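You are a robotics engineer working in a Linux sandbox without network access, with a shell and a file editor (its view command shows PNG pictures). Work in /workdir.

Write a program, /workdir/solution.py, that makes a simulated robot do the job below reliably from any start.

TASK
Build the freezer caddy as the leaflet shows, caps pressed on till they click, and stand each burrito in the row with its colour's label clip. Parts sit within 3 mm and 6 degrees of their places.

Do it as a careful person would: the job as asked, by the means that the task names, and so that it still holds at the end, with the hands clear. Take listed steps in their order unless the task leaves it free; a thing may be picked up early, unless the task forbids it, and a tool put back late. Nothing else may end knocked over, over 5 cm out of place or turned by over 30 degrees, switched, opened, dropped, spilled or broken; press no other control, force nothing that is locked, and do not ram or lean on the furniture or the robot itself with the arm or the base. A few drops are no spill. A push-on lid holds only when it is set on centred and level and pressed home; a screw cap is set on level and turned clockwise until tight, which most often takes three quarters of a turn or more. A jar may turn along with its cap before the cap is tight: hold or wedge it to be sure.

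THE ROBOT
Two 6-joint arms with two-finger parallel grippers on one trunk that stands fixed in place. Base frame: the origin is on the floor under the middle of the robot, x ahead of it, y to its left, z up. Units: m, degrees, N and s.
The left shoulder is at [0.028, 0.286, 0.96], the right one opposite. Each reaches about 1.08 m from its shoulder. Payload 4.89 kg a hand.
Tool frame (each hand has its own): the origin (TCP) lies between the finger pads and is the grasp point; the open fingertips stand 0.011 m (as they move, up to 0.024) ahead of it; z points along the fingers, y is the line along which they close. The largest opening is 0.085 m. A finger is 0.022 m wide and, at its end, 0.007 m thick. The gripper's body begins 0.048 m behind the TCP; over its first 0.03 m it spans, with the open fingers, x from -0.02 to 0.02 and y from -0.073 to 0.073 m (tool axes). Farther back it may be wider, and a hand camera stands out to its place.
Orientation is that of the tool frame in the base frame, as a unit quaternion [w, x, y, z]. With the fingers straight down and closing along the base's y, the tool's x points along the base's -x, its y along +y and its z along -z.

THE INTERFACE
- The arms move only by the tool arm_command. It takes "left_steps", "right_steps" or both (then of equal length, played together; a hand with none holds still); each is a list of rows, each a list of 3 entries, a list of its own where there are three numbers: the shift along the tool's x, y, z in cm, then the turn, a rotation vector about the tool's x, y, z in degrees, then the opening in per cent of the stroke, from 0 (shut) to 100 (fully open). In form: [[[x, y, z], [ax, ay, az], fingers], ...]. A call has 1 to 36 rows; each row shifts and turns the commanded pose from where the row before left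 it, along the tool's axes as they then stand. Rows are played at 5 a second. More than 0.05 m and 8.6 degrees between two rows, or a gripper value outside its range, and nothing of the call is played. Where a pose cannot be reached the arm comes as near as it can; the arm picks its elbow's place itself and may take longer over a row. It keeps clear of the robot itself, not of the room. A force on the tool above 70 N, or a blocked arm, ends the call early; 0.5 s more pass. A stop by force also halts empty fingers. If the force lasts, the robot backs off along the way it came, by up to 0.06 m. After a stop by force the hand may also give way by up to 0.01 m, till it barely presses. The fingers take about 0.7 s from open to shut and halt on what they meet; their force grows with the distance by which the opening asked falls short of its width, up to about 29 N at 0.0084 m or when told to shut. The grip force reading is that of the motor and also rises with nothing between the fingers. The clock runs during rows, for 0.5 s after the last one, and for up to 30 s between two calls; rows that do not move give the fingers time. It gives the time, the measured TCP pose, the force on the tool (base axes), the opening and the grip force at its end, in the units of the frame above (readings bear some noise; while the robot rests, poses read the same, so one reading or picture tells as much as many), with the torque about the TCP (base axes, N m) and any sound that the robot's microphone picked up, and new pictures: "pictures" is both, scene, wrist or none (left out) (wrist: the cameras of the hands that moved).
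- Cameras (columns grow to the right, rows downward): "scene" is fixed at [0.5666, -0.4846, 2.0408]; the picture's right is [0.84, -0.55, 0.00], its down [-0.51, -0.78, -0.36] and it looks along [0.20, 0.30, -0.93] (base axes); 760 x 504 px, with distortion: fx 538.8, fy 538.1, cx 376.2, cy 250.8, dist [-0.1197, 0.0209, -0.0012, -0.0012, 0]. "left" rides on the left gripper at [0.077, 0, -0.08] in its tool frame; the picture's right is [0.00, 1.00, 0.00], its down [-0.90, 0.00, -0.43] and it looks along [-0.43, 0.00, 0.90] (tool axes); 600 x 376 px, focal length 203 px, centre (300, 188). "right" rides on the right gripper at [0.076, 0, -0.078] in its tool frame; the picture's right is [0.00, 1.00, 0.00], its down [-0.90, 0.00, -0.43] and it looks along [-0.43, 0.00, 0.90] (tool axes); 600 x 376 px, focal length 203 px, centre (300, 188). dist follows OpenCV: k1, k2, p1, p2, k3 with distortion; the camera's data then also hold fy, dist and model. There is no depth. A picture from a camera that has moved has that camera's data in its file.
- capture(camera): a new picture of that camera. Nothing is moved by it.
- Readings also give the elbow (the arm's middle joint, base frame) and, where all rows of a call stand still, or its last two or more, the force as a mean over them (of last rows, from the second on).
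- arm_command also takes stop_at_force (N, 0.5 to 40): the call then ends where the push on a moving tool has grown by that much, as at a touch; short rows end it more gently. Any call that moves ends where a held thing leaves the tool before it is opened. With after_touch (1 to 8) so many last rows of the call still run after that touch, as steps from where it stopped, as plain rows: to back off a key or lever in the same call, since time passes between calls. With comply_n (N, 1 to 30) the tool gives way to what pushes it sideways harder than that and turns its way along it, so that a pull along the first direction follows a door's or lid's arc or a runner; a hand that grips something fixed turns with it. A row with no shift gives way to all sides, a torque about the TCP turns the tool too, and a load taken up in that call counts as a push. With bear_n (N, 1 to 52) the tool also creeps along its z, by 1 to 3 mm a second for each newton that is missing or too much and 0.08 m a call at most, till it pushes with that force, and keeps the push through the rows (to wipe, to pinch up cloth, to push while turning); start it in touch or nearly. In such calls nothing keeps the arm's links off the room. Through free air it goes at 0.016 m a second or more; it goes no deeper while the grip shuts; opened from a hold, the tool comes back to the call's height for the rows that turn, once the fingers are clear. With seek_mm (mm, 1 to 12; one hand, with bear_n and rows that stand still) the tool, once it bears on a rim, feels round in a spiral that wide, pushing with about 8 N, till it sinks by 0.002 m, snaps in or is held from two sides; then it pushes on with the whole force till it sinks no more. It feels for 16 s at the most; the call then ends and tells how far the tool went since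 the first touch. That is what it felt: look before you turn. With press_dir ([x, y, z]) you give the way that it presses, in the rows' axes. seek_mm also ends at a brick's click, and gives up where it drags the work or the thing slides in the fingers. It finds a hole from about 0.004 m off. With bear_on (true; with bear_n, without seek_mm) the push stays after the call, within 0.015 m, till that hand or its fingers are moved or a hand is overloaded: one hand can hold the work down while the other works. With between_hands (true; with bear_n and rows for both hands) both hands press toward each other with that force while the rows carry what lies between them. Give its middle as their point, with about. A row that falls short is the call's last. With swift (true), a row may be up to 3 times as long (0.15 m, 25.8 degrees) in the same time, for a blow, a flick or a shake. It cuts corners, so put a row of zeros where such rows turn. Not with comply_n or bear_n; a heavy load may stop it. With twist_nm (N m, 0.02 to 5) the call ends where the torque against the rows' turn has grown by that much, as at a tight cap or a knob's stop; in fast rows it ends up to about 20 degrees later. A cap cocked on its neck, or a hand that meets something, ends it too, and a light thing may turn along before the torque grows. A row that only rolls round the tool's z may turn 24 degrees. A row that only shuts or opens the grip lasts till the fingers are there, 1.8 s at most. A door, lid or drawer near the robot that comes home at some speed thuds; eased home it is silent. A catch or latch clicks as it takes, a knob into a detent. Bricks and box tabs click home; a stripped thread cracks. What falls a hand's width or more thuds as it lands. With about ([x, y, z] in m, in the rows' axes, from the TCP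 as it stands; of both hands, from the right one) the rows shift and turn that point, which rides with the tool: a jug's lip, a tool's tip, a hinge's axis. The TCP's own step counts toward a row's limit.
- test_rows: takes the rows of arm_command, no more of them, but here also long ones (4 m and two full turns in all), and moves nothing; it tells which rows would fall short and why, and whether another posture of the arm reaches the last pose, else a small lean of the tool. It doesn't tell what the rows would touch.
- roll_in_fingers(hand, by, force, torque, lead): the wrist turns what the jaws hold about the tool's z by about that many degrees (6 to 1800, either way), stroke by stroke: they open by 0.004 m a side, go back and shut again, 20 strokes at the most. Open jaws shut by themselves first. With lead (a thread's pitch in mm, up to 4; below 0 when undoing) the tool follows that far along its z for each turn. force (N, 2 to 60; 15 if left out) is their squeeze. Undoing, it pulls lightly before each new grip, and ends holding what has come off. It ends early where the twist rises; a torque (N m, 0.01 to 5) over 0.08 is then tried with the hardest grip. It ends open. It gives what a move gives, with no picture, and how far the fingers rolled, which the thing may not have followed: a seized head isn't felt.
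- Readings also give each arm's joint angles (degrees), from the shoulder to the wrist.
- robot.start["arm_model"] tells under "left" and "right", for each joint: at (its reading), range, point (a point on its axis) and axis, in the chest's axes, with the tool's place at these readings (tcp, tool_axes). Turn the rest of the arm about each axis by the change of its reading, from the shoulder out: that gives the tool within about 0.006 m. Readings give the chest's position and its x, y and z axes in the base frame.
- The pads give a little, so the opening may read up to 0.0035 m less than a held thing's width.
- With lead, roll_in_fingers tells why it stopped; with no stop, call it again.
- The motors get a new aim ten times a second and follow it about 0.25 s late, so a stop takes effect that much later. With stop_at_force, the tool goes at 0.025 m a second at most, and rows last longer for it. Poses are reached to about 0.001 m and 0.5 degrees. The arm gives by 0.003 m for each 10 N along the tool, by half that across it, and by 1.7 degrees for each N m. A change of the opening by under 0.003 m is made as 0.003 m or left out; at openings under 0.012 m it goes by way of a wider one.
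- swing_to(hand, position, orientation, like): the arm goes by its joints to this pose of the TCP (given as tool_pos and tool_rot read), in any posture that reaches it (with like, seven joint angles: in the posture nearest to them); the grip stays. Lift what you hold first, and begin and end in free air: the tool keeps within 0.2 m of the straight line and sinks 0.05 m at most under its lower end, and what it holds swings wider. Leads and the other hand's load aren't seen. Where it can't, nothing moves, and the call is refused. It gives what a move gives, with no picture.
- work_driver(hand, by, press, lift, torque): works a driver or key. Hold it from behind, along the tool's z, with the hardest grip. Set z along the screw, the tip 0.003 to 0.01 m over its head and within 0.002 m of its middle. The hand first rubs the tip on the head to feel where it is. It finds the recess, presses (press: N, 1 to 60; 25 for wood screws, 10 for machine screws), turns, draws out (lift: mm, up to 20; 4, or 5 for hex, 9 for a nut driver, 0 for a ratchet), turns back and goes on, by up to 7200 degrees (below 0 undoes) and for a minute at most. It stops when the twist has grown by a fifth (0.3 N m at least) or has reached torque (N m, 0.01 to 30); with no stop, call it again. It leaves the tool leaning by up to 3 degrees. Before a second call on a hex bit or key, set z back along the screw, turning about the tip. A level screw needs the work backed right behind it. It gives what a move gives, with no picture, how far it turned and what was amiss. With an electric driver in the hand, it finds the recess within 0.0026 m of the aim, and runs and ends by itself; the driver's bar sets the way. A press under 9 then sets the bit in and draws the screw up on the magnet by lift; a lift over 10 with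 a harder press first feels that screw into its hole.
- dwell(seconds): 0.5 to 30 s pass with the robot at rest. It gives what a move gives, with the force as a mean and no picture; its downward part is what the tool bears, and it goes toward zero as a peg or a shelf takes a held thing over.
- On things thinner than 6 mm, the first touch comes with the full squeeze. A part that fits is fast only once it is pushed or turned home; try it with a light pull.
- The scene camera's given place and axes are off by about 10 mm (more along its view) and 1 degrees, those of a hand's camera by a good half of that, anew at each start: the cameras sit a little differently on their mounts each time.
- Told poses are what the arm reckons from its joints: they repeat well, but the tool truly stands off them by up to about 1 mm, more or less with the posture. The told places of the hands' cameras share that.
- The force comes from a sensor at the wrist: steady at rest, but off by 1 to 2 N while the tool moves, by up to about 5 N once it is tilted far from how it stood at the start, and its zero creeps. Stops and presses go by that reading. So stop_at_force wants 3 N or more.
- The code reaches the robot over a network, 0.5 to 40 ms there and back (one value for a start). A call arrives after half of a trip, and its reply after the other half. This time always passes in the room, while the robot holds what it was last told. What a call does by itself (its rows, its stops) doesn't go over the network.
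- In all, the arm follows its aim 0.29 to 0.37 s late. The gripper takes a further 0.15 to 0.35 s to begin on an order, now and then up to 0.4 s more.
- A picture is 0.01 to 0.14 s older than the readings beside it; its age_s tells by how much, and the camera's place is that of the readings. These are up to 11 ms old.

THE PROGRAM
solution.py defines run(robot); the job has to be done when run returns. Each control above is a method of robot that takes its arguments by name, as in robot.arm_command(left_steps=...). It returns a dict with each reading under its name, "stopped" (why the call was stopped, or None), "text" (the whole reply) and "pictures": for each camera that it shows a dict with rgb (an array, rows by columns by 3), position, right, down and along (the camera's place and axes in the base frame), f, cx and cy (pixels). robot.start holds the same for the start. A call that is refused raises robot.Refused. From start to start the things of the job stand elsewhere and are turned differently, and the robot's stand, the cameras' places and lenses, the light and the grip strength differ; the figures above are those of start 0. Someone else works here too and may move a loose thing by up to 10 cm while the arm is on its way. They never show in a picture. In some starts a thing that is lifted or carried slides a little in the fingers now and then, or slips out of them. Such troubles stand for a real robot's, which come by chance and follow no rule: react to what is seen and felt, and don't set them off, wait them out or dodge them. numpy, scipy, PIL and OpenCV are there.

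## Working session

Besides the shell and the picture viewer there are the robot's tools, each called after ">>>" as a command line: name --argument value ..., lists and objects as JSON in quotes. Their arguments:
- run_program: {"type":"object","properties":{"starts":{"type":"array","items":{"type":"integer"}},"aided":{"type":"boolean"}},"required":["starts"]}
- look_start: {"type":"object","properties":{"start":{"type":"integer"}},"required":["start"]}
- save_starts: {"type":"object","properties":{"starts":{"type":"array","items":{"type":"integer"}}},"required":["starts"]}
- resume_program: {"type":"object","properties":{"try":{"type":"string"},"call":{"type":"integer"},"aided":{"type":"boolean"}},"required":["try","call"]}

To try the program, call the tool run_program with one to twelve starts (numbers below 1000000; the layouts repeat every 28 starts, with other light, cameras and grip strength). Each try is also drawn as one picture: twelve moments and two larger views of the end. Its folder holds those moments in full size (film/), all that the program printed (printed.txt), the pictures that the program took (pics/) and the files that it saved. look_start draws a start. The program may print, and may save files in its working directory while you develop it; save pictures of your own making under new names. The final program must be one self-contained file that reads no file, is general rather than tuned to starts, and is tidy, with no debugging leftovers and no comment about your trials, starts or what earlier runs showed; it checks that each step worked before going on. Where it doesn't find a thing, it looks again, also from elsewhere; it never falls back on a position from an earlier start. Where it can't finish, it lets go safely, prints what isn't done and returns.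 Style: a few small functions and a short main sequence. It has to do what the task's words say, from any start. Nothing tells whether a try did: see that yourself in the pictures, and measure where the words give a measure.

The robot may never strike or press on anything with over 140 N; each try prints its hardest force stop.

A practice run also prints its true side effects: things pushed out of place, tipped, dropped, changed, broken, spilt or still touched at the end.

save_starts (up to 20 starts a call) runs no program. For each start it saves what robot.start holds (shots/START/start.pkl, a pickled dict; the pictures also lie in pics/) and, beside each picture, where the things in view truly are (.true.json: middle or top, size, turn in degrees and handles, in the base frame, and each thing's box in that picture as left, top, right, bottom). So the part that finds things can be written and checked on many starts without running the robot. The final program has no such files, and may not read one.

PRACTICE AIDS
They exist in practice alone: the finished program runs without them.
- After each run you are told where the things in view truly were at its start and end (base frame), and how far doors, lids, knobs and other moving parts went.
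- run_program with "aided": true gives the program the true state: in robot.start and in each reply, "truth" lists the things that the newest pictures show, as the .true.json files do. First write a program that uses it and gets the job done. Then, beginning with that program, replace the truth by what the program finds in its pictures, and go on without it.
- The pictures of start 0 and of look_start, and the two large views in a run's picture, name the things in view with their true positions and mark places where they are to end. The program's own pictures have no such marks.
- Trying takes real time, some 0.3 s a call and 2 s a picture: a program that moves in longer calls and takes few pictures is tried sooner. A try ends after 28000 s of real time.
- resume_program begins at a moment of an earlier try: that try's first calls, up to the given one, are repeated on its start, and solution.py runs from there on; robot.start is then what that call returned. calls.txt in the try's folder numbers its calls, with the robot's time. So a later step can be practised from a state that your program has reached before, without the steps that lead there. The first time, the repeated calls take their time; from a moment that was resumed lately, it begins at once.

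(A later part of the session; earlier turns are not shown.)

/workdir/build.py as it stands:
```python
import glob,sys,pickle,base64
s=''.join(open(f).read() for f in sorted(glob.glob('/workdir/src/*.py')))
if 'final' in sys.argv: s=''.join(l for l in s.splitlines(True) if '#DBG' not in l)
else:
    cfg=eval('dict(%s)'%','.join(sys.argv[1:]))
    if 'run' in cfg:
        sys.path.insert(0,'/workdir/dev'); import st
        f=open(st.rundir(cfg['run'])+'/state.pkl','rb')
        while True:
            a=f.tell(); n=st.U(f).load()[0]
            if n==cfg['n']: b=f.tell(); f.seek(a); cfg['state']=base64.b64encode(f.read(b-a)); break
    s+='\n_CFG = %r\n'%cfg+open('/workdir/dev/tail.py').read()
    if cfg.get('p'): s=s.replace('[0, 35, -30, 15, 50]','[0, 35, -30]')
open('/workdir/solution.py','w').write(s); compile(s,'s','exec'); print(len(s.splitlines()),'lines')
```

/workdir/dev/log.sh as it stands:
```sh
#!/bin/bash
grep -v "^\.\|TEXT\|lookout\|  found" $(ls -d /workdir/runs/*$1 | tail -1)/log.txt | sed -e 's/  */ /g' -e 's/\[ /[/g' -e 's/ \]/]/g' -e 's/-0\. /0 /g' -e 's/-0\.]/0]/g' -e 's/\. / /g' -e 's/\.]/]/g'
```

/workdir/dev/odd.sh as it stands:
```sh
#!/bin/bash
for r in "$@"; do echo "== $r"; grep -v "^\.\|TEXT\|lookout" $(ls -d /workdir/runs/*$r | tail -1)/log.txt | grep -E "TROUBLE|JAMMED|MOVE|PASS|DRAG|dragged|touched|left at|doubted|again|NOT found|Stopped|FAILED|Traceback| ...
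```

>>> run_program --starts '[100,101,102,103,104,105]'

```text
start 100: the program ran to its end; ended at 1407 s after 441 calls; force stops 0; side effects: none; picture: runs/025_start100/film.png
truly, at the start (base frame, m): caddy base middle [0.846, -0.061, 0.951], turned -72.0 degrees; side panel middle [0.758, 0.147, 0.948], turned -72.0 degrees; end panel middle [0.663, 0.117, 0.948], turned -72.0 degrees; short divider middle [0.848, -0.297, 0.948], turned -72.0 degrees; side panel middle [0.806, 0.162, 0.948], turned -72.0 degrees; end panel middle [0.71, 0.132, 0.948], turned -72.0 degrees; short divider middle [0.896, -0.281, 0.948], turned -72.0 degrees; long divider middle [0.943, -0.266, 0.948], turned -72.0 degrees; label clip middle [0.978, -0.19, 0.927], turned -126.0 degrees; frozen burrito middle [0.609, 0.283, 0.931], turned 25.0 degrees; frozen burrito middle [0.681, 0.301, 0.931], turned 19.0 degrees; frozen burrito middle [0.852, 0.377, 0.931], turned 21.0 degrees; label clip middle [0.785, -0.211, 0.927], turned -47.0 degrees; frozen burrito middle [0.85, -0.474, 0.931], turned 13.0 degrees; frozen burrito middle [0.923, -0.451, 0.931], turned -161.0 degrees; frozen burrito middle [1.061, -0.371, 0.931], turned -170.0 degrees
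truly, at the end (base frame, m): caddy base middle [0.846, -0.06, 0.951], turned -72.0 degrees; side panel middle [0.899, -0.042, 0.952], turned -72.0 degrees; end panel middle [0.82, 0.02, 0.952], turned -162.0 degrees; short divider middle [0.837, -0.034, 0.952], turned 18.0 degrees; side panel middle [0.792, -0.078, 0.952], turned -72.0 degrees; end panel middle [0.872, -0.139, 0.952], turned -162.0 degrees; short divider middle [0.82, -0.293, 0.934], turned -73.0 degrees; long divider middle [0.943, -0.264, 0.948], turned -73.0 degrees; label clip middle [0.978, -0.19, 0.927], turned -126.0 degrees; frozen burrito middle [0.609, 0.283, 0.931], turned 25.0 degrees; frozen burrito middle [0.681, 0.301, 0.931], turned 19.0 degrees; frozen burrito middle [0.852, 0.377, 0.931], turned 21.0 degrees; label clip middle [0.711, -0.062, 0.927], turned 18.0 degrees; frozen burrito middle [0.85, -0.474, 0.931], turned 13.0 degrees; frozen burrito middle [0.923, -0.451, 0.931], turned -161.0 degrees; frozen burrito middle [1.061, -0.371, 0.931], turned -170.0 degrees
Stopped, as the right arm did not arrive: stopped in row 22 (right hand): the force on the tool changed by as much as was asked; the commanded pose now lies on the row's line, as far along as the tool got. Not in place: short divider, long divider, cap, cap, cap, cap, red clip, green clip, red burrito, red burrito, red burrito, green burrito, green burrito, green burrito.

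start 101: the program ran to its end; ended at 1263 s after 489 calls; force stops 0; side effects: none; picture: runs/025_start101/film.png
truly, at the start (base frame, m): caddy base middle [0.775, 0.08, 0.951], turned -72.0 degrees; side panel middle [0.687, 0.289, 0.948], turned -72.0 degrees; end panel middle [0.592, 0.258, 0.948], turned -72.0 degrees; short divider middle [0.777, -0.155, 0.948], turned -72.0 degrees; side panel middle [0.735, 0.304, 0.948], turned -72.0 degrees; end panel middle [0.64, 0.273, 0.948], turned -72.0 degrees; short divider middle [0.825, -0.14, 0.948], turned -72.0 degrees; long divider middle [0.872, -0.125, 0.948], turned -72.0 degrees; label clip middle [0.946, -0.049, 0.927], turned -58.0 degrees; frozen burrito middle [0.538, 0.419, 0.931], turned 14.0 degrees; frozen burrito middle [0.61, 0.442, 0.931], turned 19.0 degrees; frozen burrito middle [0.749, 0.463, 0.931], turned 29.0 degrees; label clip middle [0.68, -0.195, 0.915], turned -86.0 degrees; frozen burrito middle [0.78, -0.333, 0.931], turned 13.0 degrees; frozen burrito middle [0.852, -0.31, 0.931], turned -161.0 degrees; frozen burrito middle [0.963, -0.248, 0.931], turned -173.0 degrees
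truly, at the end (base frame, m): caddy base middle [0.776, 0.081, 0.951], turned -72.0 degrees; side panel middle [0.829, 0.097, 0.952], turned -72.0 degrees; end panel middle [0.801, 0.0, 0.952], turned -162.0 degrees; short divider middle [0.767, 0.107, 0.952], turned 18.0 degrees; side panel middle [0.722, 0.063, 0.952], turned -72.0 degrees; end panel middle [0.75, 0.161, 0.952], turned 18.0 degrees; short divider middle [0.784, 0.054, 0.952], turned 18.0 degrees; long divider middle [0.776, 0.08, 0.952], turned -72.0 degrees; label clip middle [0.722, 0.064, 0.983], turned -72.0 degrees; frozen burrito middle [0.764, 0.016, 0.977], turned 17.0 degrees; frozen burrito middle [0.733, 0.124, 0.977], turned -42.0 degrees; frozen burrito middle [0.75, 0.073, 0.977], turned -27.0 degrees; label clip middle [0.83, 0.097, 0.983], turned -72.0 degrees; frozen burrito middle [0.786, 0.138, 0.977], turned 33.0 degrees; frozen burrito middle [0.801, 0.09, 0.977], turned 63.0 degrees; frozen burrito middle [0.82, 0.035, 0.977], turned 36.0 degrees

start 102: the program ran to its end; ended at 1304 s after 495 calls; force stops 0; side effects: none; picture: runs/025_start102/film.png
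truly, at the start (base frame, m): caddy base middle [0.843, 0.005, 0.951], turned -69.0 degrees; side panel middle [0.758, 0.218, 0.948], turned -72.0 degrees; end panel middle [0.663, 0.187, 0.948], turned -72.0 degrees; short divider middle [0.848, -0.226, 0.948], turned -72.0 degrees; side panel middle [0.806, 0.233, 0.948], turned -72.0 degrees; end panel middle [0.71, 0.203, 0.948], turned -72.0 degrees; short divider middle [0.896, -0.211, 0.948], turned -72.0 degrees; long divider middle [0.943, -0.195, 0.948], turned -72.0 degrees; label clip middle [0.714, -0.147, 0.927], turned -82.0 degrees; frozen burrito middle [0.62, 0.326, 0.931], turned 15.0 degrees; frozen burrito middle [0.681, 0.372, 0.931], turned 19.0 degrees; frozen burrito middle [0.891, 0.366, 0.931], turned -7.0 degrees; label clip middle [0.771, -0.323, 0.915], turned -152.0 degrees; frozen burrito middle [0.859, -0.423, 0.931], turned 12.0 degrees; frozen burrito middle [0.923, -0.38, 0.931], turned -161.0 degrees; frozen burrito middle [1.039, -0.314, 0.931], turned -147.0 degrees
truly, at the end (base frame, m): caddy base middle [0.842, 0.004, 0.951], turned -69.0 degrees; side panel middle [0.895, 0.025, 0.952], turned -69.0 degrees; end panel middle [0.873, -0.074, 0.952], turned -159.0 degrees; short divider middle [0.832, 0.03, 0.952], turned 22.0 degrees; side panel middle [0.79, -0.016, 0.952], turned -69.0 degrees; end panel middle [0.812, 0.082, 0.952], turned 21.0 degrees; short divider middle [0.852, -0.022, 0.952], turned 22.0 degrees; long divider middle [0.842, 0.003, 0.952], turned 111.0 degrees; label clip middle [0.79, -0.017, 0.983], turned -69.0 degrees; frozen burrito middle [0.837, -0.059, 0.977], turned 21.0 degrees; frozen burrito middle [0.816, -0.006, 0.977], turned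 -23.0 degrees; frozen burrito middle [0.798, 0.046, 0.977], turned -41.0 degrees; label clip middle [0.895, 0.024, 0.983], turned -69.0 degrees; frozen burrito middle [0.869, 0.015, 0.977], turned 68.0 degrees; frozen burrito middle [0.849, 0.066, 0.977], turned 21.0 degrees; frozen burrito middle [0.888, -0.038, 0.977], turned 51.0 degrees

start 103: the program ran to its end; ended at 1221 s after 373 calls; force stops 0; side effects: none; picture: runs/025_start103/film.png
truly, at the start (base frame, m): caddy base middle [0.846, 0.08, 0.951], turned -72.0 degrees; side panel middle [0.758, 0.289, 0.948], turned -72.0 degrees; end panel middle [0.663, 0.258, 0.948], turned -72.0 degrees; short divider middle [0.848, -0.155, 0.948], turned -72.0 degrees; side panel middle [0.806, 0.304, 0.948], turned -72.0 degrees; end panel middle [0.71, 0.273, 0.948], turned -72.0 degrees; short divider middle [0.896, -0.14, 0.948], turned -72.0 degrees; long divider middle [0.943, -0.125, 0.948], turned -72.0 degrees; label clip middle [0.728, -0.089, 0.927], turned 6.0 degrees; frozen burrito middle [0.613, 0.402, 0.931], turned 8.0 degrees; frozen burrito middle [0.681, 0.442, 0.931], turned 19.0 degrees; frozen burrito middle [0.767, 0.479, 0.931], turned 32.0 degrees; label clip middle [0.703, -0.03, 0.927], turned 176.0 degrees; frozen burrito middle [0.857, -0.344, 0.931], turned 14.0 degrees; frozen burrito middle [0.923, -0.31, 0.931], turned -161.0 degrees; frozen burrito middle [1.051, -0.287, 0.931], turned -149.0 degrees
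truly, at the end (base frame, m): caddy base middle [0.846, 0.081, 0.951], turned -72.0 degrees; side panel middle [0.899, 0.098, 0.952], turned -72.0 degrees; end panel middle [0.82, 0.16, 0.952], turned 18.0 degrees; short divider middle [0.837, 0.107, 0.952], turned 18.0 degrees; side panel middle [0.792, 0.063, 0.952], turned -72.0 degrees; end panel middle [0.871, 0.001, 0.952], turned 18.0 degrees; short divider middle [0.855, 0.054, 0.952], turned 18.0 degrees; long divider middle [0.997, -0.077, 0.912], turned -80.0 degrees; label clip middle [0.728, -0.089, 0.927], turned 6.0 degrees; frozen burrito middle [0.613, 0.402, 0.931], turned 8.0 degrees; frozen burrito middle [0.681, 0.442, 0.931], turned 19.0 degrees; frozen burrito middle [0.767, 0.479, 0.931], turned 32.0 degrees; label clip middle [0.703, -0.03, 0.927], turned 176.0 degrees; frozen burrito middle [0.857, -0.344, 0.931], turned 14.0 degrees; frozen burrito middle [0.923, -0.31, 0.931], turned -161.0 degrees; frozen burrito middle [1.051, -0.287, 0.931], turned -149.0 degrees
Stopped, as the long divider is out of reach. Not in place: long divider, cap, cap, cap, cap, red clip, green clip, red burrito, red burrito, red burrito, green burrito, green burrito, green burrito.

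start 104: the program ran to its end; ended at 1216 s after 461 calls; force stops 0; side effects: none; picture: runs/025_start104/film.png
truly, at the start (base frame, m): caddy base middle [0.775, 0.151, 0.951], turned -72.0 degrees; side panel middle [0.687, 0.359, 0.948], turned -72.0 degrees; end panel middle [0.592, 0.329, 0.948], turned -72.0 degrees; short divider middle [0.777, -0.085, 0.948], turned -72.0 degrees; side panel middle [0.735, 0.375, 0.948], turned -72.0 degrees; end panel middle [0.64, 0.344, 0.948], turned -72.0 degrees; short divider middle [0.825, -0.069, 0.948], turned -72.0 degrees; long divider middle [0.872, -0.054, 0.948], turned -72.0 degrees; label clip middle [0.678, -0.036, 0.927], turned -74.0 degrees; frozen burrito middle [0.538, 0.49, 0.931], turned 14.0 degrees; frozen burrito middle [0.61, 0.513, 0.931], turned 19.0 degrees; frozen burrito middle [0.815, 0.583, 0.931], turned 1.0 degrees; label clip middle [0.987, -0.063, 0.927], turned 169.0 degrees; frozen burrito middle [0.78, -0.262, 0.931], turned 13.0 degrees; frozen burrito middle [0.852, -0.239, 0.931], turned -161.0 degrees; frozen burrito middle [0.963, -0.197, 0.931], turned -163.0 degrees
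truly, at the end (base frame, m): caddy base middle [0.775, 0.151, 0.951], turned -72.0 degrees; side panel middle [0.829, 0.168, 0.952], turned -72.0 degrees; end panel middle [0.801, 0.071, 0.952], turned 18.0 degrees; short divider middle [0.767, 0.177, 0.952], turned 18.0 degrees; side panel middle [0.722, 0.133, 0.952], turned -72.0 degrees; end panel middle [0.749, 0.231, 0.952], turned 18.0 degrees; short divider middle [0.784, 0.124, 0.952], turned 18.0 degrees; long divider middle [0.775, 0.15, 0.952], turned -72.0 degrees; label clip middle [0.721, 0.133, 0.983], turned -72.0 degrees; frozen burrito middle [0.748, 0.142, 0.977], turned -26.0 degrees; frozen burrito middle [0.731, 0.193, 0.977], turned -43.0 degrees; frozen burrito middle [0.767, 0.088, 0.977], turned 18.0 degrees; label clip middle [0.829, 0.169, 0.983], turned 108.0 degrees; frozen burrito middle [0.787, 0.21, 0.977], turned 35.0 degrees; frozen burrito middle [0.801, 0.159, 0.977], turned 62.0 degrees; frozen burrito middle [0.818, 0.107, 0.977], turned 61.0 degrees

start 105: the program ran to its end; ended at 1412 s after 510 calls; force stops 0; side effects: none; picture: runs/025_start105/film.png
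truly, at the start (base frame, m): caddy base middle [0.81, -0.026, 0.951], turned -72.0 degrees; side panel middle [0.723, 0.182, 0.948], turned -72.0 degrees; end panel middle [0.627, 0.152, 0.948], turned -72.0 degrees; short divider middle [0.813, -0.261, 0.948], turned -72.0 degrees; side panel middle [0.77, 0.198, 0.948], turned -72.0 degrees; end panel middle [0.675, 0.167, 0.948], turned -72.0 degrees; short divider middle [0.86, -0.246, 0.948], turned -72.0 degrees; long divider middle [0.908, -0.231, 0.948], turned -72.0 degrees; label clip middle [0.849, -0.527, 0.927], turned -154.0 degrees; frozen burrito middle [0.573, 0.313, 0.931], turned 14.0 degrees; frozen burrito middle [0.631, 0.349, 0.931], turned 24.0 degrees; frozen burrito middle [0.856, 0.308, 0.931], turned 42.0 degrees; label clip middle [0.996, -0.223, 0.927], turned 137.0 degrees; frozen burrito middle [0.815, -0.439, 0.931], turned 13.0 degrees; frozen burrito middle [0.887, -0.416, 0.931], turned -161.0 degrees; frozen burrito middle [1.022, -0.343, 0.931], turned -149.0 degrees
truly, at the end (base frame, m): caddy base middle [0.811, -0.025, 0.951], turned -72.0 degrees; side panel middle [0.864, -0.008, 0.952], turned -72.0 degrees; end panel middle [0.836, -0.105, 0.952], turned -162.0 degrees; short divider middle [0.803, 0.002, 0.952], turned 18.0 degrees; side panel middle [0.757, -0.041, 0.952], turned -73.0 degrees; end panel middle [0.786, 0.056, 0.952], turned 18.0 degrees; short divider middle [0.82, -0.051, 0.952], turned 18.0 degrees; long divider middle [0.811, -0.024, 0.952], turned 108.0 degrees; label clip middle [0.757, -0.039, 0.983], turned -72.0 degrees; frozen burrito middle [0.786, -0.034, 0.977], turned -28.0 degrees; frozen burrito middle [0.799, -0.087, 0.977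], turned 18.0 degrees; frozen burrito middle [0.767, 0.019, 0.977], turned -28.0 degrees; label clip middle [0.865, -0.008, 0.983], turned 108.0 degrees; frozen burrito middle [0.837, -0.015, 0.977], turned 60.0 degrees; frozen burrito middle [0.854, -0.07, 0.977], turned 47.0 degrees; frozen burrito middle [0.82, 0.037, 0.977], turned 33.0 degrees
```

```bash
cd /workdir && cp -r src v/src_025 && ls runs/025_start100 && head -3 runs/025_start100/calls.txt | cut -c1-300; for r in 100 103; do echo == $r; grep -n -i "left the tool\|thud\|blocked" runs/025_start$r/calls.txt | cut -c1-250 | head; ls runs/025_start$r/pics | wc -l; done; ls runs/025_start100/pics | tail -5
```

```text
calls.txt
film
film.png
pics
printed.txt
solution.py
1 3.3 s arm_command
2 7.0 s arm_command
3 7.0 s capture
== 100
306
== 103
270
485_right.png
487_right.json
487_right.png
491_right.json
491_right.png
```

View /workdir/runs/025_start100/film.png

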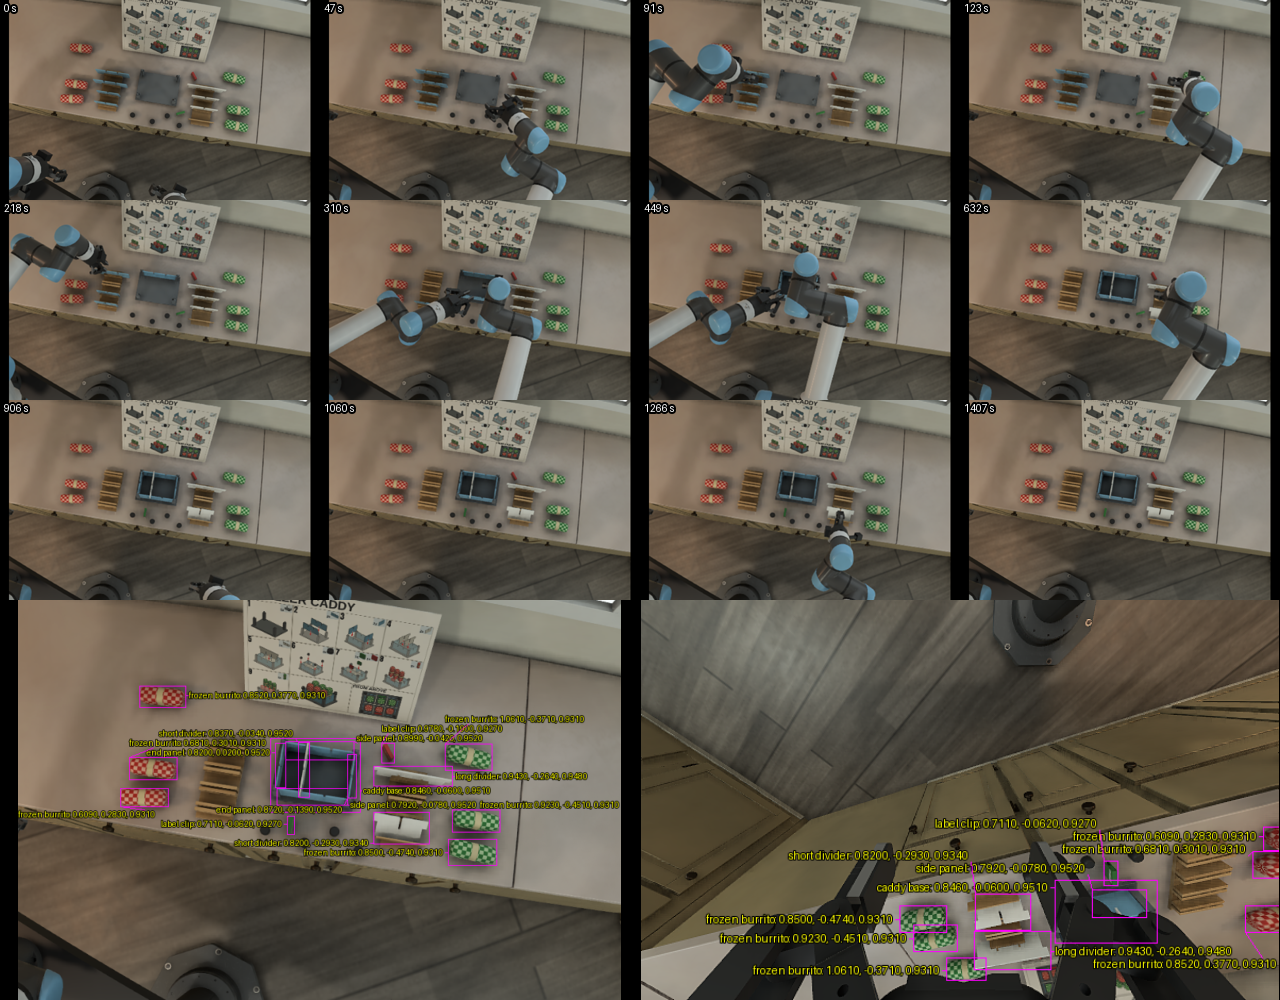

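View /workdir/runs/025_start103/film.png

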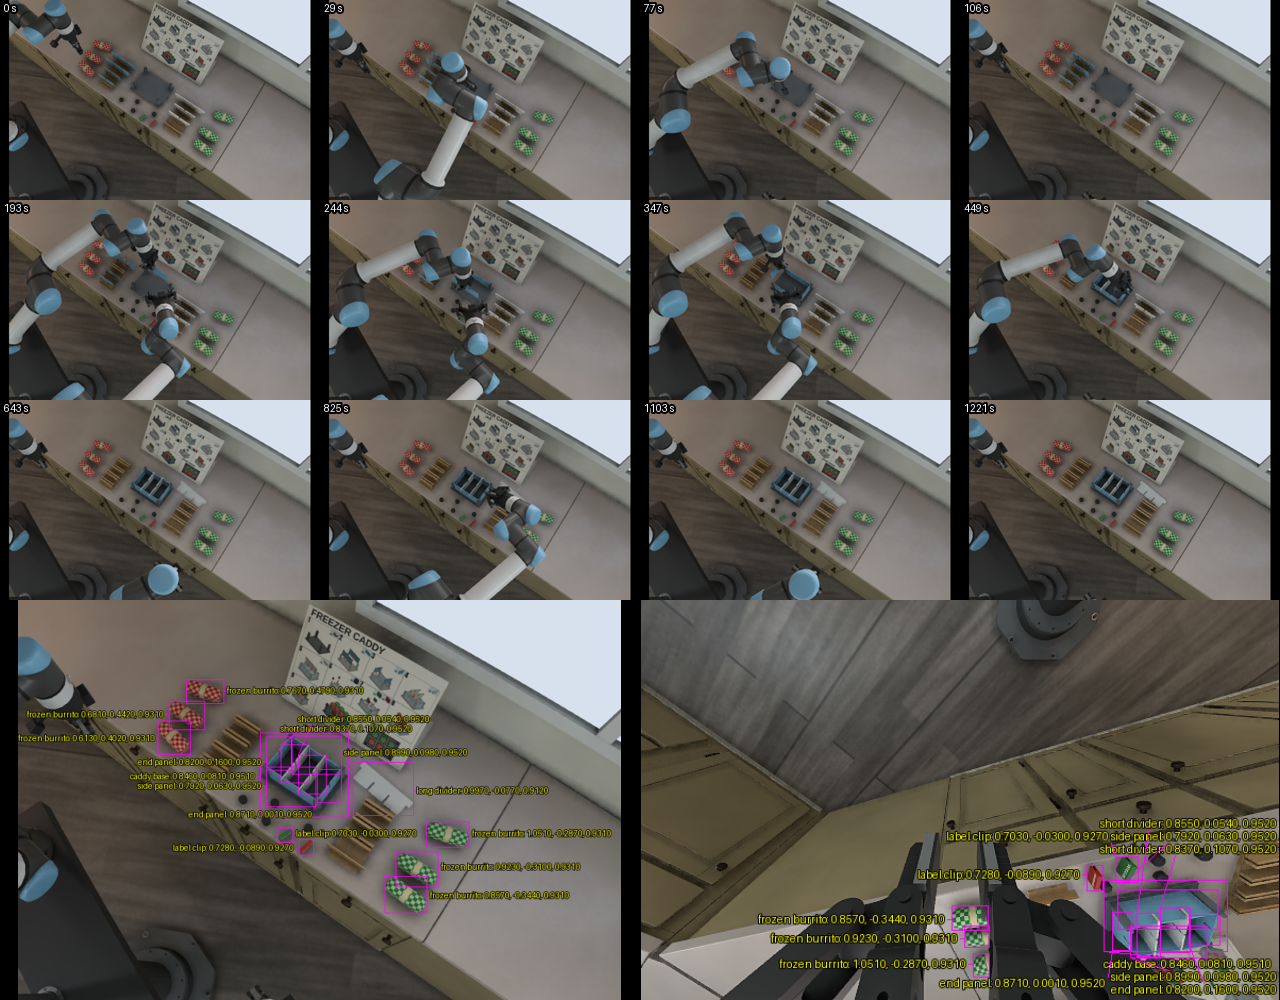

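```bash
cd /workdir && python build.py
```

```text
1595 lines
```

>>> run_program --starts '[100,103]' --aided true

```text
start 100: the program ran to its end; ended at 1263 s after 477 calls; force stops 0; side effects: none; picture: runs/026_start100/film.png
truly, at the start (base frame, m): caddy base middle [0.846, -0.061, 0.951], turned -72.0 degrees; side panel middle [0.758, 0.147, 0.948], turned -72.0 degrees; end panel middle [0.663, 0.117, 0.948], turned -72.0 degrees; short divider middle [0.848, -0.297, 0.948], turned -72.0 degrees; side panel middle [0.806, 0.162, 0.948], turned -72.0 degrees; end panel middle [0.71, 0.132, 0.948], turned -72.0 degrees; short divider middle [0.896, -0.281, 0.948], turned -72.0 degrees; long divider middle [0.943, -0.266, 0.948], turned -72.0 degrees; label clip middle [0.978, -0.19, 0.927], turned -126.0 degrees; frozen burrito middle [0.609, 0.283, 0.931], turned 25.0 degrees; frozen burrito middle [0.681, 0.301, 0.931], turned 19.0 degrees; frozen burrito middle [0.852, 0.377, 0.931], turned 21.0 degrees; label clip middle [0.785, -0.211, 0.927], turned -47.0 degrees; frozen burrito middle [0.85, -0.474, 0.931], turned 13.0 degrees; frozen burrito middle [0.923, -0.451, 0.931], turned -161.0 degrees; frozen burrito middle [1.061, -0.371, 0.931], turned -170.0 degrees
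truly, at the end (base frame, m): caddy base middle [0.845, -0.061, 0.951], turned -72.0 degrees; side panel middle [0.899, -0.043, 0.952], turned -72.0 degrees; end panel middle [0.819, 0.02, 0.952], turned -162.0 degrees; short divider middle [0.836, -0.034, 0.952], turned 18.0 degrees; side panel middle [0.791, -0.078, 0.952], turned -72.0 degrees; end panel middle [0.871, -0.14, 0.952], turned -162.0 degrees; short divider middle [0.853, -0.087, 0.952], turned 18.0 degrees; long divider middle [0.845, -0.06, 0.952], turned 108.0 degrees; label clip middle [0.791, -0.077, 0.983], turned 108.0 degrees; frozen burrito middle [0.819, -0.071, 0.977], turned -27.0 degrees; frozen burrito middle [0.835, -0.122, 0.977], turned 18.0 degrees; frozen burrito middle [0.802, -0.017, 0.977], turned -27.0 degrees; label clip middle [0.899, -0.043, 0.983], turned 108.0 degrees; frozen burrito middle [0.855, 0.001, 0.977], turned 18.0 degrees; frozen burrito middle [0.872, -0.051, 0.977], turned 63.0 degrees; frozen burrito middle [0.889, -0.108, 0.977], turned -25.0 degrees
END calls 477 time 1262.7 cpu 160

start 103: the program ran to its end; ended at 1191 s after 440 calls; force stops 0; side effects: none; picture: runs/026_start103/film.png
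truly, at the start (base frame, m): caddy base middle [0.846, 0.08, 0.951], turned -72.0 degrees; side panel middle [0.758, 0.289, 0.948], turned -72.0 degrees; end panel middle [0.663, 0.258, 0.948], turned -72.0 degrees; short divider middle [0.848, -0.155, 0.948], turned -72.0 degrees; side panel middle [0.806, 0.304, 0.948], turned -72.0 degrees; end panel middle [0.71, 0.273, 0.948], turned -72.0 degrees; short divider middle [0.896, -0.14, 0.948], turned -72.0 degrees; long divider middle [0.943, -0.125, 0.948], turned -72.0 degrees; label clip middle [0.728, -0.089, 0.927], turned 6.0 degrees; frozen burrito middle [0.613, 0.402, 0.931], turned 8.0 degrees; frozen burrito middle [0.681, 0.442, 0.931], turned 19.0 degrees; frozen burrito middle [0.767, 0.479, 0.931], turned 32.0 degrees; label clip middle [0.703, -0.03, 0.927], turned 176.0 degrees; frozen burrito middle [0.857, -0.344, 0.931], turned 14.0 degrees; frozen burrito middle [0.923, -0.31, 0.931], turned -161.0 degrees; frozen burrito middle [1.051, -0.287, 0.931], turned -149.0 degrees
truly, at the end (base frame, m): caddy base middle [0.845, 0.081, 0.951], turned -72.0 degrees; side panel middle [0.899, 0.098, 0.952], turned -72.0 degrees; end panel middle [0.87, 0.001, 0.952], turned -162.0 degrees; short divider middle [0.837, 0.108, 0.952], turned 18.0 degrees; side panel middle [0.791, 0.064, 0.952], turned -72.0 degrees; end panel middle [0.82, 0.162, 0.952], turned 18.0 degrees; short divider middle [0.854, 0.055, 0.952], turned 18.0 degrees; long divider middle [0.845, 0.081, 0.952], turned -72.0 degrees; label clip middle [0.791, 0.065, 0.983], turned -72.0 degrees; frozen burrito middle [0.801, 0.127, 0.977], turned -28.0 degrees; frozen burrito middle [0.818, 0.071, 0.977], turned -28.0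 degrees; frozen burrito middle [0.837, 0.02, 0.977], turned 18.0 degrees; label clip middle [0.899, 0.098, 0.983], turned 108.0 degrees; frozen burrito middle [0.857, 0.144, 0.977], turned 18.0 degrees; frozen burrito middle [0.871, 0.09, 0.977], turned 62.0 degrees; frozen burrito middle [0.889, 0.037, 0.977], turned 61.0 degrees
END calls 440 time 1190.7 cpu 125
```

```bash
cd /workdir && dev/odd.sh 026_start100 026_start103 | cut -c1-200; for r in 100 103; do diff <(awk '{print $1,$2,$4}' runs/025_start$r/calls.txt) <(awk '{print $1,$2,$4}' runs/026_start$r/calls.txt) | head -4; done; paste runs/025_start103/calls.txt runs/026_start103/calls.txt | sed -n '38,52p;160,215p'
```

```text
== 026_start100
MOVE green clip @293 (125 -94 17 up+z yaw 23) TRUE[1.2 -0.1 0] tilt 0 to @293 (80 -120 17 up+z yaw -150) TRUE[46.6 25.4 
 left at 1.0 [-0.6 -0.1 0 0 0 -0] TRUE[1.6 0.3 0] tilt 0
MOVE green burrito @438 (360 119 21 up+y yaw -5) TRUE[2.3 1.2 0] tilt 90 to @438 (400 0 21 up+x yaw -60) TRUE[-37.3 120 
 left at 0.75 [0 -7.9 -5.8 -5.9 0 0] TRUE[1.4 0.9 0] tilt 90
== 026_start103
5,85c5,85
< 5 19.9 arm_command
< 6 19.9 capture
< 7 21.8 arm_command
7,91c7,91
< 7 28.9 arm_command
< 8 28.9 capture
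< 9 33.2 arm_command
38 123.1 s arm_command	38 122.3 s arm_command
39 123.1 s capture	39 122.3 s capture
40 160.9 s arm_command	40 154.5 s arm_command
41 164.8 s arm_command	41 158.4 s arm_command
42 166.2 s arm_command	42 160.3 s arm_command
43 171.3 s arm_command	43 165.4 s arm_command
44 171.4 s capture	44 165.4 s capture
45 176.5 s arm_command	45 170.7 s arm_command
46 176.5 s capture	46 170.7 s capture
47 177.6 s arm_command	47 171.8 s arm_command
48 178.7 s arm_command	48 173.3 s arm_command
49 179.7 s arm_command	49 174.9 s arm_command
50 181.2 s arm_command	50 178.6 s arm_command
51 182.8 s arm_command	51 185.5 s arm_command
52 186.5 s arm_command	52 185.5 s capture
160 458.7 s arm_command	160 464.5 s arm_command
161 459.7 s arm_command	161 467.4 s arm_command
162 461.2 s arm_command	162 467.4 s capture
163 462.9 s arm_command	163 467.4 s capture
164 467.4 s arm_command	164 470.5 s arm_command
165 475.3 s arm_command	165 478.3 s arm_command
166 478.4 s arm_command	166 479.8 s arm_command
167 478.4 s capture	167 481.3 s arm_command
168 478.4 s capture	168 484.0 s arm_command
169 481.5 s arm_command	169 484.0 s capture
170 482.5 s arm_command	170 484.0 s capture
171 483.6 s arm_command	171 493.0 s arm_command
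172 491.5 s arm_command	172 495.8 s arm_command
173 493.1 s arm_command	173 502.4 s arm_command
174 494.6 s arm_command	174 502.4 s capture
175 497.2 s arm_command	175 507.7 s arm_command
176 497.2 s capture	176 507.7 s capture
177 497.3 s capture	177 509.2 s arm_command
178 506.6 s arm_command	178 510.7 s arm_command
179 509.7 s arm_command	179 514.5 s arm_command
180 516.0 s arm_command	180 520.6 s arm_command
181 516.0 s capture	181 520.6 s capture
182 521.3 s arm_command	182 520.6 s capture
183 521.3 s capture	183 523.8 s arm_command
184 522.7 s arm_command	184 524.9 s arm_command
185 524.3 s arm_command	185 526.0 s arm_command
186 526.3 s arm_command	186 533.8 s arm_command
187 528.0 s arm_command	187 535.9 s arm_command
188 532.6 s arm_command	188 537.2 s arm_command
189 532.6 s capture	189 539.8 s arm_command
190 536.8 s arm_command	190 539.9 s capture
191 536.8 s capture	191 539.9 s capture
192 543.3 s arm_command	192 550.3 s arm_command
193 543.3 s capture	193 557.4 s arm_command
194 551.2 s arm_command	194 558.9 s arm_command
195 553.5 s arm_command	195 558.9 s capture
196 553.5 s capture	196 564.2 s arm_command
197 558.8 s arm_command	197 564.2 s capture
198 558.8 s capture	198 565.3 s arm_command
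199 563.5 s arm_command	199 566.8 s arm_command
200 563.5 s capture	200 567.8 s arm_command
201 566.6 s arm_command	201 571.6 s arm_command
202 566.6 s capture	202 578.9 s arm_command
203 571.9 s arm_command	203 578.9 s capture
204 579.8 s arm_command	204 579.0 s capture
205 584.9 s arm_command	205 581.5 s arm_command
206 584.9 s capture	206 582.6 s arm_command
207 589.2 s arm_command	207 587.9 s arm_command
208 589.2 s capture	208 590.0 s arm_command
209 595.7 s arm_command	209 592.6 s arm_command
210 595.7 s capture	210 592.6 s capture
211 603.6 s arm_command	211 592.6 s capture
212 603.7 s capture	212 604.0 s arm_command
213 610.2 s arm_command	213 609.5 s arm_command
214 610.2 s capture	214 609.5 s capture
215 612.5 s arm_command	215 614.8 s arm_command
```

```bash
cd /workdir && cat dev/mont.py | head -20; ls runs/025_start100/pics | grep png | tr '\n' ' ' | cut -c600-2400; echo; awk '{printf "%s:%s%s ", $1,$2,substr($4,1,1)}' runs/025_start100/calls.txt | cut -c1900-5200
```

```text
import sys,cv2,numpy as np
def mont(files,out,cols=2,scale=1.0,flip=True):
    ims=[]
    for f in files:
        im=cv2.imread(f) if isinstance(f,str) else f
        if flip and im.shape[1]==600: im=im[::-1,::-1].copy()
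        im=cv2.resize(im,None,fx=scale,fy=scale,interpolation=cv2.INTER_CUBIC)
        if isinstance(f,str): cv2.putText(im,f.split('/')[-1][:-4],(5,18),0,0.6,(0,255,255),2)
        ims.append(im)
    H=max(i.shape[0] for i in ims); W=max(i.shape[1] for i in ims)
    ims=[np.pad(i,((0,H-i.shape[0]),(0,W-i.shape[1]),(0,0))) for i in ims]
    while len(ims)%cols: ims.append(ims[0]*0)
    cv2.imwrite(out,np.vstack([np.hstack(ims[i:i+cols]) for i in range(0,len(ims),cols)]))
if __name__=='__main__':
    mont(sys.argv[4:],sys.argv[1],int(sys.argv[2]),float(sys.argv[3]))
right.png 174_right.png 175_left.png 183_right.png 184_left.png 188_right.png 190_right.png 199_right.png 200_left.png 204_right.png 205_left.png 211_right.png 213_right.png 215_right.png 223_right.png 224_left.png 230_right.png 231_left.png 237_right.png 240_left.png 242_left.png 245_left.png 247_left.png 249_left.png 251_left.png 253_left.png 258_right.png 260_right.png 262_right.png 265_right.png 268_right.png 270_right.png 272_right.png 278_left.png 280_left.png 282_left.png 287_right.png 289_right.png 291_right.png 295_right.png 298_right.png 307_right.png 313_right.png 318_left.png 320_left.png 322_left.png 325_left.png 327_left.png 329_left.png 331_left.png 336_right.png 338_right.png 340_right.png 342_right.png 344_right.png 346_right.png 348_right.png 354_left.png 356_left.png 358_left.png 363_right.png 365_right.png 368_right.png 371_right.png 378_left.png 380_left.png 382_left.png 384_left.png 386_left.png 388_left.png 390_left.png 396_right.png 398_right.png 400_right.png 403_right.png 406_right.png 408_right.png 410_right.png 413_right.png 419_left.png 421_left.png 423_left.png 426_left.png 428_left.png 430_left.png 432_left.png 437_right.png 439_right.png 441_right.png 443_right.png 445_right.png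 447_right.png 449_right.png 452_right.png 458_left.png 460_left.png 462_left.png 464_left.png 466_left.png 468_left.png 470_left.png 475_right.png 477_right.png 479_right.png 481_right.png 483_right.png 485_right.png 487_right.png 491_right.png 

5.8a 187:505.8c 188:505.9c 189:508.8a 190:509.9a 191:510.9a 192:515.9a 193:517.5a 194:517.6c 195:517.6c 196:525.7a 197:533.3a 198:534.5a 199:537.2a 200:537.2c 201:544.6a 202:551.9a 203:551.9c 204:556.0a 205:556.0c 206:562.3a 207:562.3c 208:570.2a 209:570.3c 210:575.8a 211:575.8c 212:581.5a 213:581.5c 214:585.0a 215:585.0c 216:591.7a 217:599.6a 218:603.5a 219:603.5c 220:607.8a 221:607.8c 222:614.3a 223:614.3c 224:622.2a 225:624.1a 226:624.1c 227:631.8a 228:631.9c 229:634.3a 230:634.4c 231:637.4a 232:637.4c 233:663.1a 234:664.8a 235:672.7a 236:678.5a 237:678.6c 238:682.9a 239:682.9c 240:689.6a 241:689.6c 242:697.5a 243:703.4a 244:709.9a 245:709.9c 246:714.8a 247:714.8c 248:721.7a 249:721.8c 250:738.6a 251:742.3a 252:743.1a 253:743.1c 254:748.4a 255:748.4c 256:749.5a 257:750.6a 258:751.8a 259:753.1a 260:756.0a 261:758.7a 262:760.0a 263:762.6a 264:762.6c 265:766.3a 266:769.3a 267:774.4a 268:776.5a 269:778.3a 270:778.4c 271:785.9a 272:793.8a 273:798.4a 274:798.5c 275:802.8a 276:802.8c 277:809.3a 278:809.3c 279:817.2a 280:818.5a 281:818.5c 282:823.2a 283:823.2c 284:829.3a 285:829.3c 286:832.2a 287:832.2c 288:837.7a 289:845.6a 290:849.9a 291:849.9c 292:854.0a 293:854.0c 294:860.3a 295:860.3c 296:867.2a 297:867.3c 298:871.4a 299:871.4c 300:874.0a 301:874.0c 302:876.2a 303:876.3c 304:906.3a 305:909.0a 306:916.9a 307:922.5a 308:922.6c 309:927.0a 310:927.1c 311:933.8a 312:933.8c 313:941.7a 314:947.6a 315:954.3a 316:954.3c 317:959.6a 318:959.6c 319:967.5a 320:968.6a 321:968.6c 322:992.8a 323:994.5a 324:994.5c 325:999.6a 326:1001.6a 327:1006.3a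 328:1014.2a 329:1018.6a 330:1018.7c 331:1022.8a 332:1022.8c 333:1028.9a 334:1028.9c 335:1035.2a 336:1035.2c 337:1040.5a 338:1040.5c 339:1045.4a 340:1045.5c 341:1050.3a 342:1050.4c 343:1058.3a 344:1060.3a 345:1068.3a 346:1072.9a 347:1072.9c 348:1077.0a 349:1077.0c 350:1083.5a 351:1083.5c 352:1091.5a 353:1093.9a 354:1093.9c 355:1101.8a 356:1103.3a 357:1103.3c 358:1105.8a 359:1105.8c 360:1108.9a 361:1108.9c 362:1133.5a 363:1133.6c 364:1138.9a 365:1141.0a 366:1145.7a 367:1153.6a 368:1158.0a 369:1158.0c 370:1162.1a 371:1162.1c 372:1168.6a 373:1168.7c 374:1176.6a 375:1178.2a 376:1178.2c 377:1183.3a 378:1183.4c 379:1189.5a 380:1189.5c 381:1192.6a 382:1192.6c 383:1198.7a 384:1206.6a 385:1210.4a 386:1210.5c 387:1214.8a 388:1214.8c 389:1221.3a 390:1221.3c 391:1228.0a 392:1228.0c 393:1233.9a 394:1233.9c 395:1236.6a 396:1236.6c 397:1239.3a 398:1239.3c 399:1265.9a 400:1266.0c 401:1271.0a 402:1273.1a 403:1277.8a 404:1285.7a 405:1290.1a 406:1290.1c 407:1294.5a 408:1294.5c 409:1301.0a 410:1301.1c 411:1308.0a 412:1308.0c 413:1312.1a 414:1312.1c 415:1318.2a 416:1318.2c 417:1321.1a 418:1321.1c 419:1326.6a 420:1334.5a 421:1338.5a 422:1338.6c 423:1342.7a 424:1342.7c 425:1349.0a 426:1349.0c 427:1355.9a 428:1355.9c 429:1360.2a 430:1360.2c 431:1362.9a 432:1362.9c 433:1365.2a 434:1365.2c 435:1386.3a 436:1394.2a 437:1395.0a 438:1395.0c 439:1400.1a 440:1402.2a 441:1406.8a 
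```

```bash
cd /workdir && P=runs/025_start100/pics; python dev/mont.py v/a.png 3 0.85 $P/{230_right,231_left,237_right,287_right,289_right,291_right,295_right,298_right,307_right,313_right,371_right,413_right}.png
```

```text
(no output)
```

View /workdir/v/a.png

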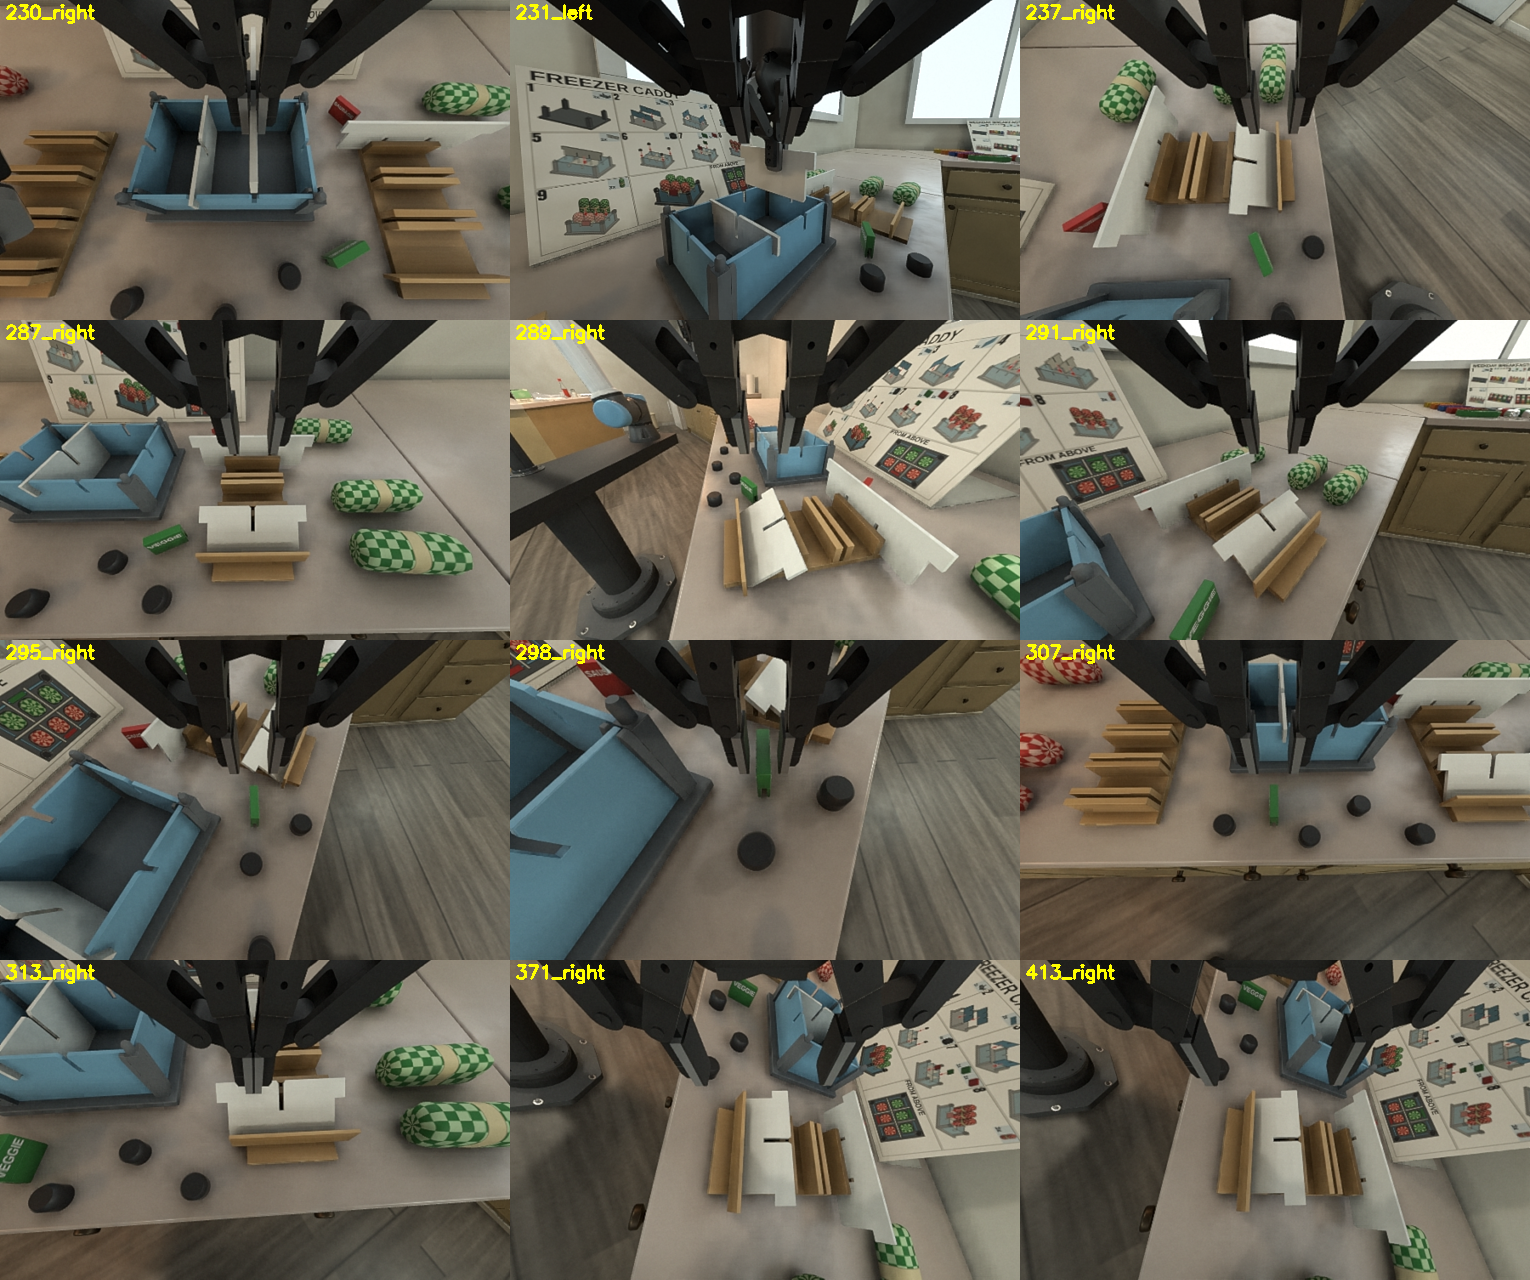

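```bash
cd /workdir && P=runs/025_start100/pics; python dev/mont.py v/a.png 3 0.85 $P/{211_right,213_right,215_right,223_right,224_left,231_left}.png; awk '{printf "%s:%s%s ", $1,$2,substr($4,1,1)}' runs/025_start100/calls.txt | cut -c1600-2100; cat $P/223_right.json | tr -d ' \n' | cut -c1-400; echo; dev/log.sh 026_start100 | cut -c1-200 | grep -A8 "^short divider" | head -24
```

```text
:433.6a 160:434.6a 161:435.9a 162:437.5a 163:442.9a 164:449.2a 165:449.2c 166:449.2c 167:452.3a 168:457.2a 169:458.8a 170:458.9c 171:458.9c 172:467.0a 173:474.6a 174:476.1a 175:478.5a 176:478.6c 177:485.1a 178:485.1c 179:490.4a 180:490.4c 181:491.5a 182:492.6a 183:493.8a 184:495.5a 185:499.5a 186:505.8a 187:505.8c 188:505.9c 189:508.8a 190:509.9a 191:510.9a 192:515.9a 193:517.5a 194:517.6c 195:517.6c 196:525.7a 197:533.3a 198:534.5a 199:537.2a 200:537.2c 201:544.6a 202:551.9a 203:551.9c 204:556.0
{"position":[0.7524,-0.1189,1.1568],"right":[-0.3094,0.9509,-0.0046],"down":[0.8572,0.281,0.4317],"along":[0.4117,0.1296,-0.9021],"f":203.3,"cx":300.0,"cy":188.0,"age_s":0.03}

short divider @129 t362 (226 -60 38 up+z yaw 0) TRUE[1.3 -0.3 0] tilt 0 [R c7 t15 r0 e56 s-76 o21 g(-3 26)] [R c4 t15 r0 e53 s0 o21 g(-3 26)]
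 before grasp 1.0 [0.3 0.1 0 0 0 0]
 before grasp 0.87 [0.6 -0.2 0 0 0 0.1]
 gripped 3.9 [0.2 0.1 -0.3 -0.3 0 0] [-1 0.3 0.4]
 inspect @142 0.77 0.88 [-0.1 -0.2 0.4 0 0 -0.4] [0.8 -0.1 -0.3 0 0 0] TRUE[1.1 -1.4 -0.4] tilt 1
 lowered (0, 0.0) True [-0.5 -0.3 -0.2 -0.1 -0.1 -0.2] [-1 -0.2 2.3] 3.9
 inspect @149 0.75 0.86 [0 -0.1 -0.2 0 0 0.5] [-0.4 0.1 0.1 -0.1 0.2 -0.2] TRUE[1.5 -0.3 0.4] tilt 0
short divider @150 t410 (226 -10 38 up+z yaw 0) TRUE[0.9 -0.8 0] tilt 0 [R c7 t0 r0 e35 s-74 o21 g(-12 26)] [R c3 t0 r0 e33 s4 o21 g(-12 26)]
 before grasp 1.0 [0.2 -0.4 0 0 0 0.3]
 before grasp 0.92 [-0.5 -0.3 0 0 0 -0.2]
 gripped 3.9 [-0.4 0 -0.1 -0.1 0.4 -0.3] [-0.5 -0.2 0.1]
 inspect @163 0.79 0.77 [0.1 0.2 0.3 0 0 -0.1] [1.1 0 -0.2 0 -0.1 0] TRUE[1.7 -1.2 0] tilt 1
 lowered (0, 0.0) True [-0.5 -0.6 -0.2 0.2 -0.1 -0.1] [-0.2 0.3 1.4] 3.9
 inspect @172 0.76 0.8 [-0.2 -0.5 0 0 0 -0.1] [-0.9 -0.4 -0.1 0.2 0.1 0] TRUE[2.1 1.1 0.3] tilt 0
long divider @173 t462 (226 40 38 up+z yaw 0) TRUE[1 -0.3 0] tilt 0 [R c34 t45 r0 e22 s97 o21 g(12 34)] [R c36 t45 r0 e32 s-70 o21 g(12 34)]
 before grasp 0.88 [-1.3 0 0 0 0 0.2]
```

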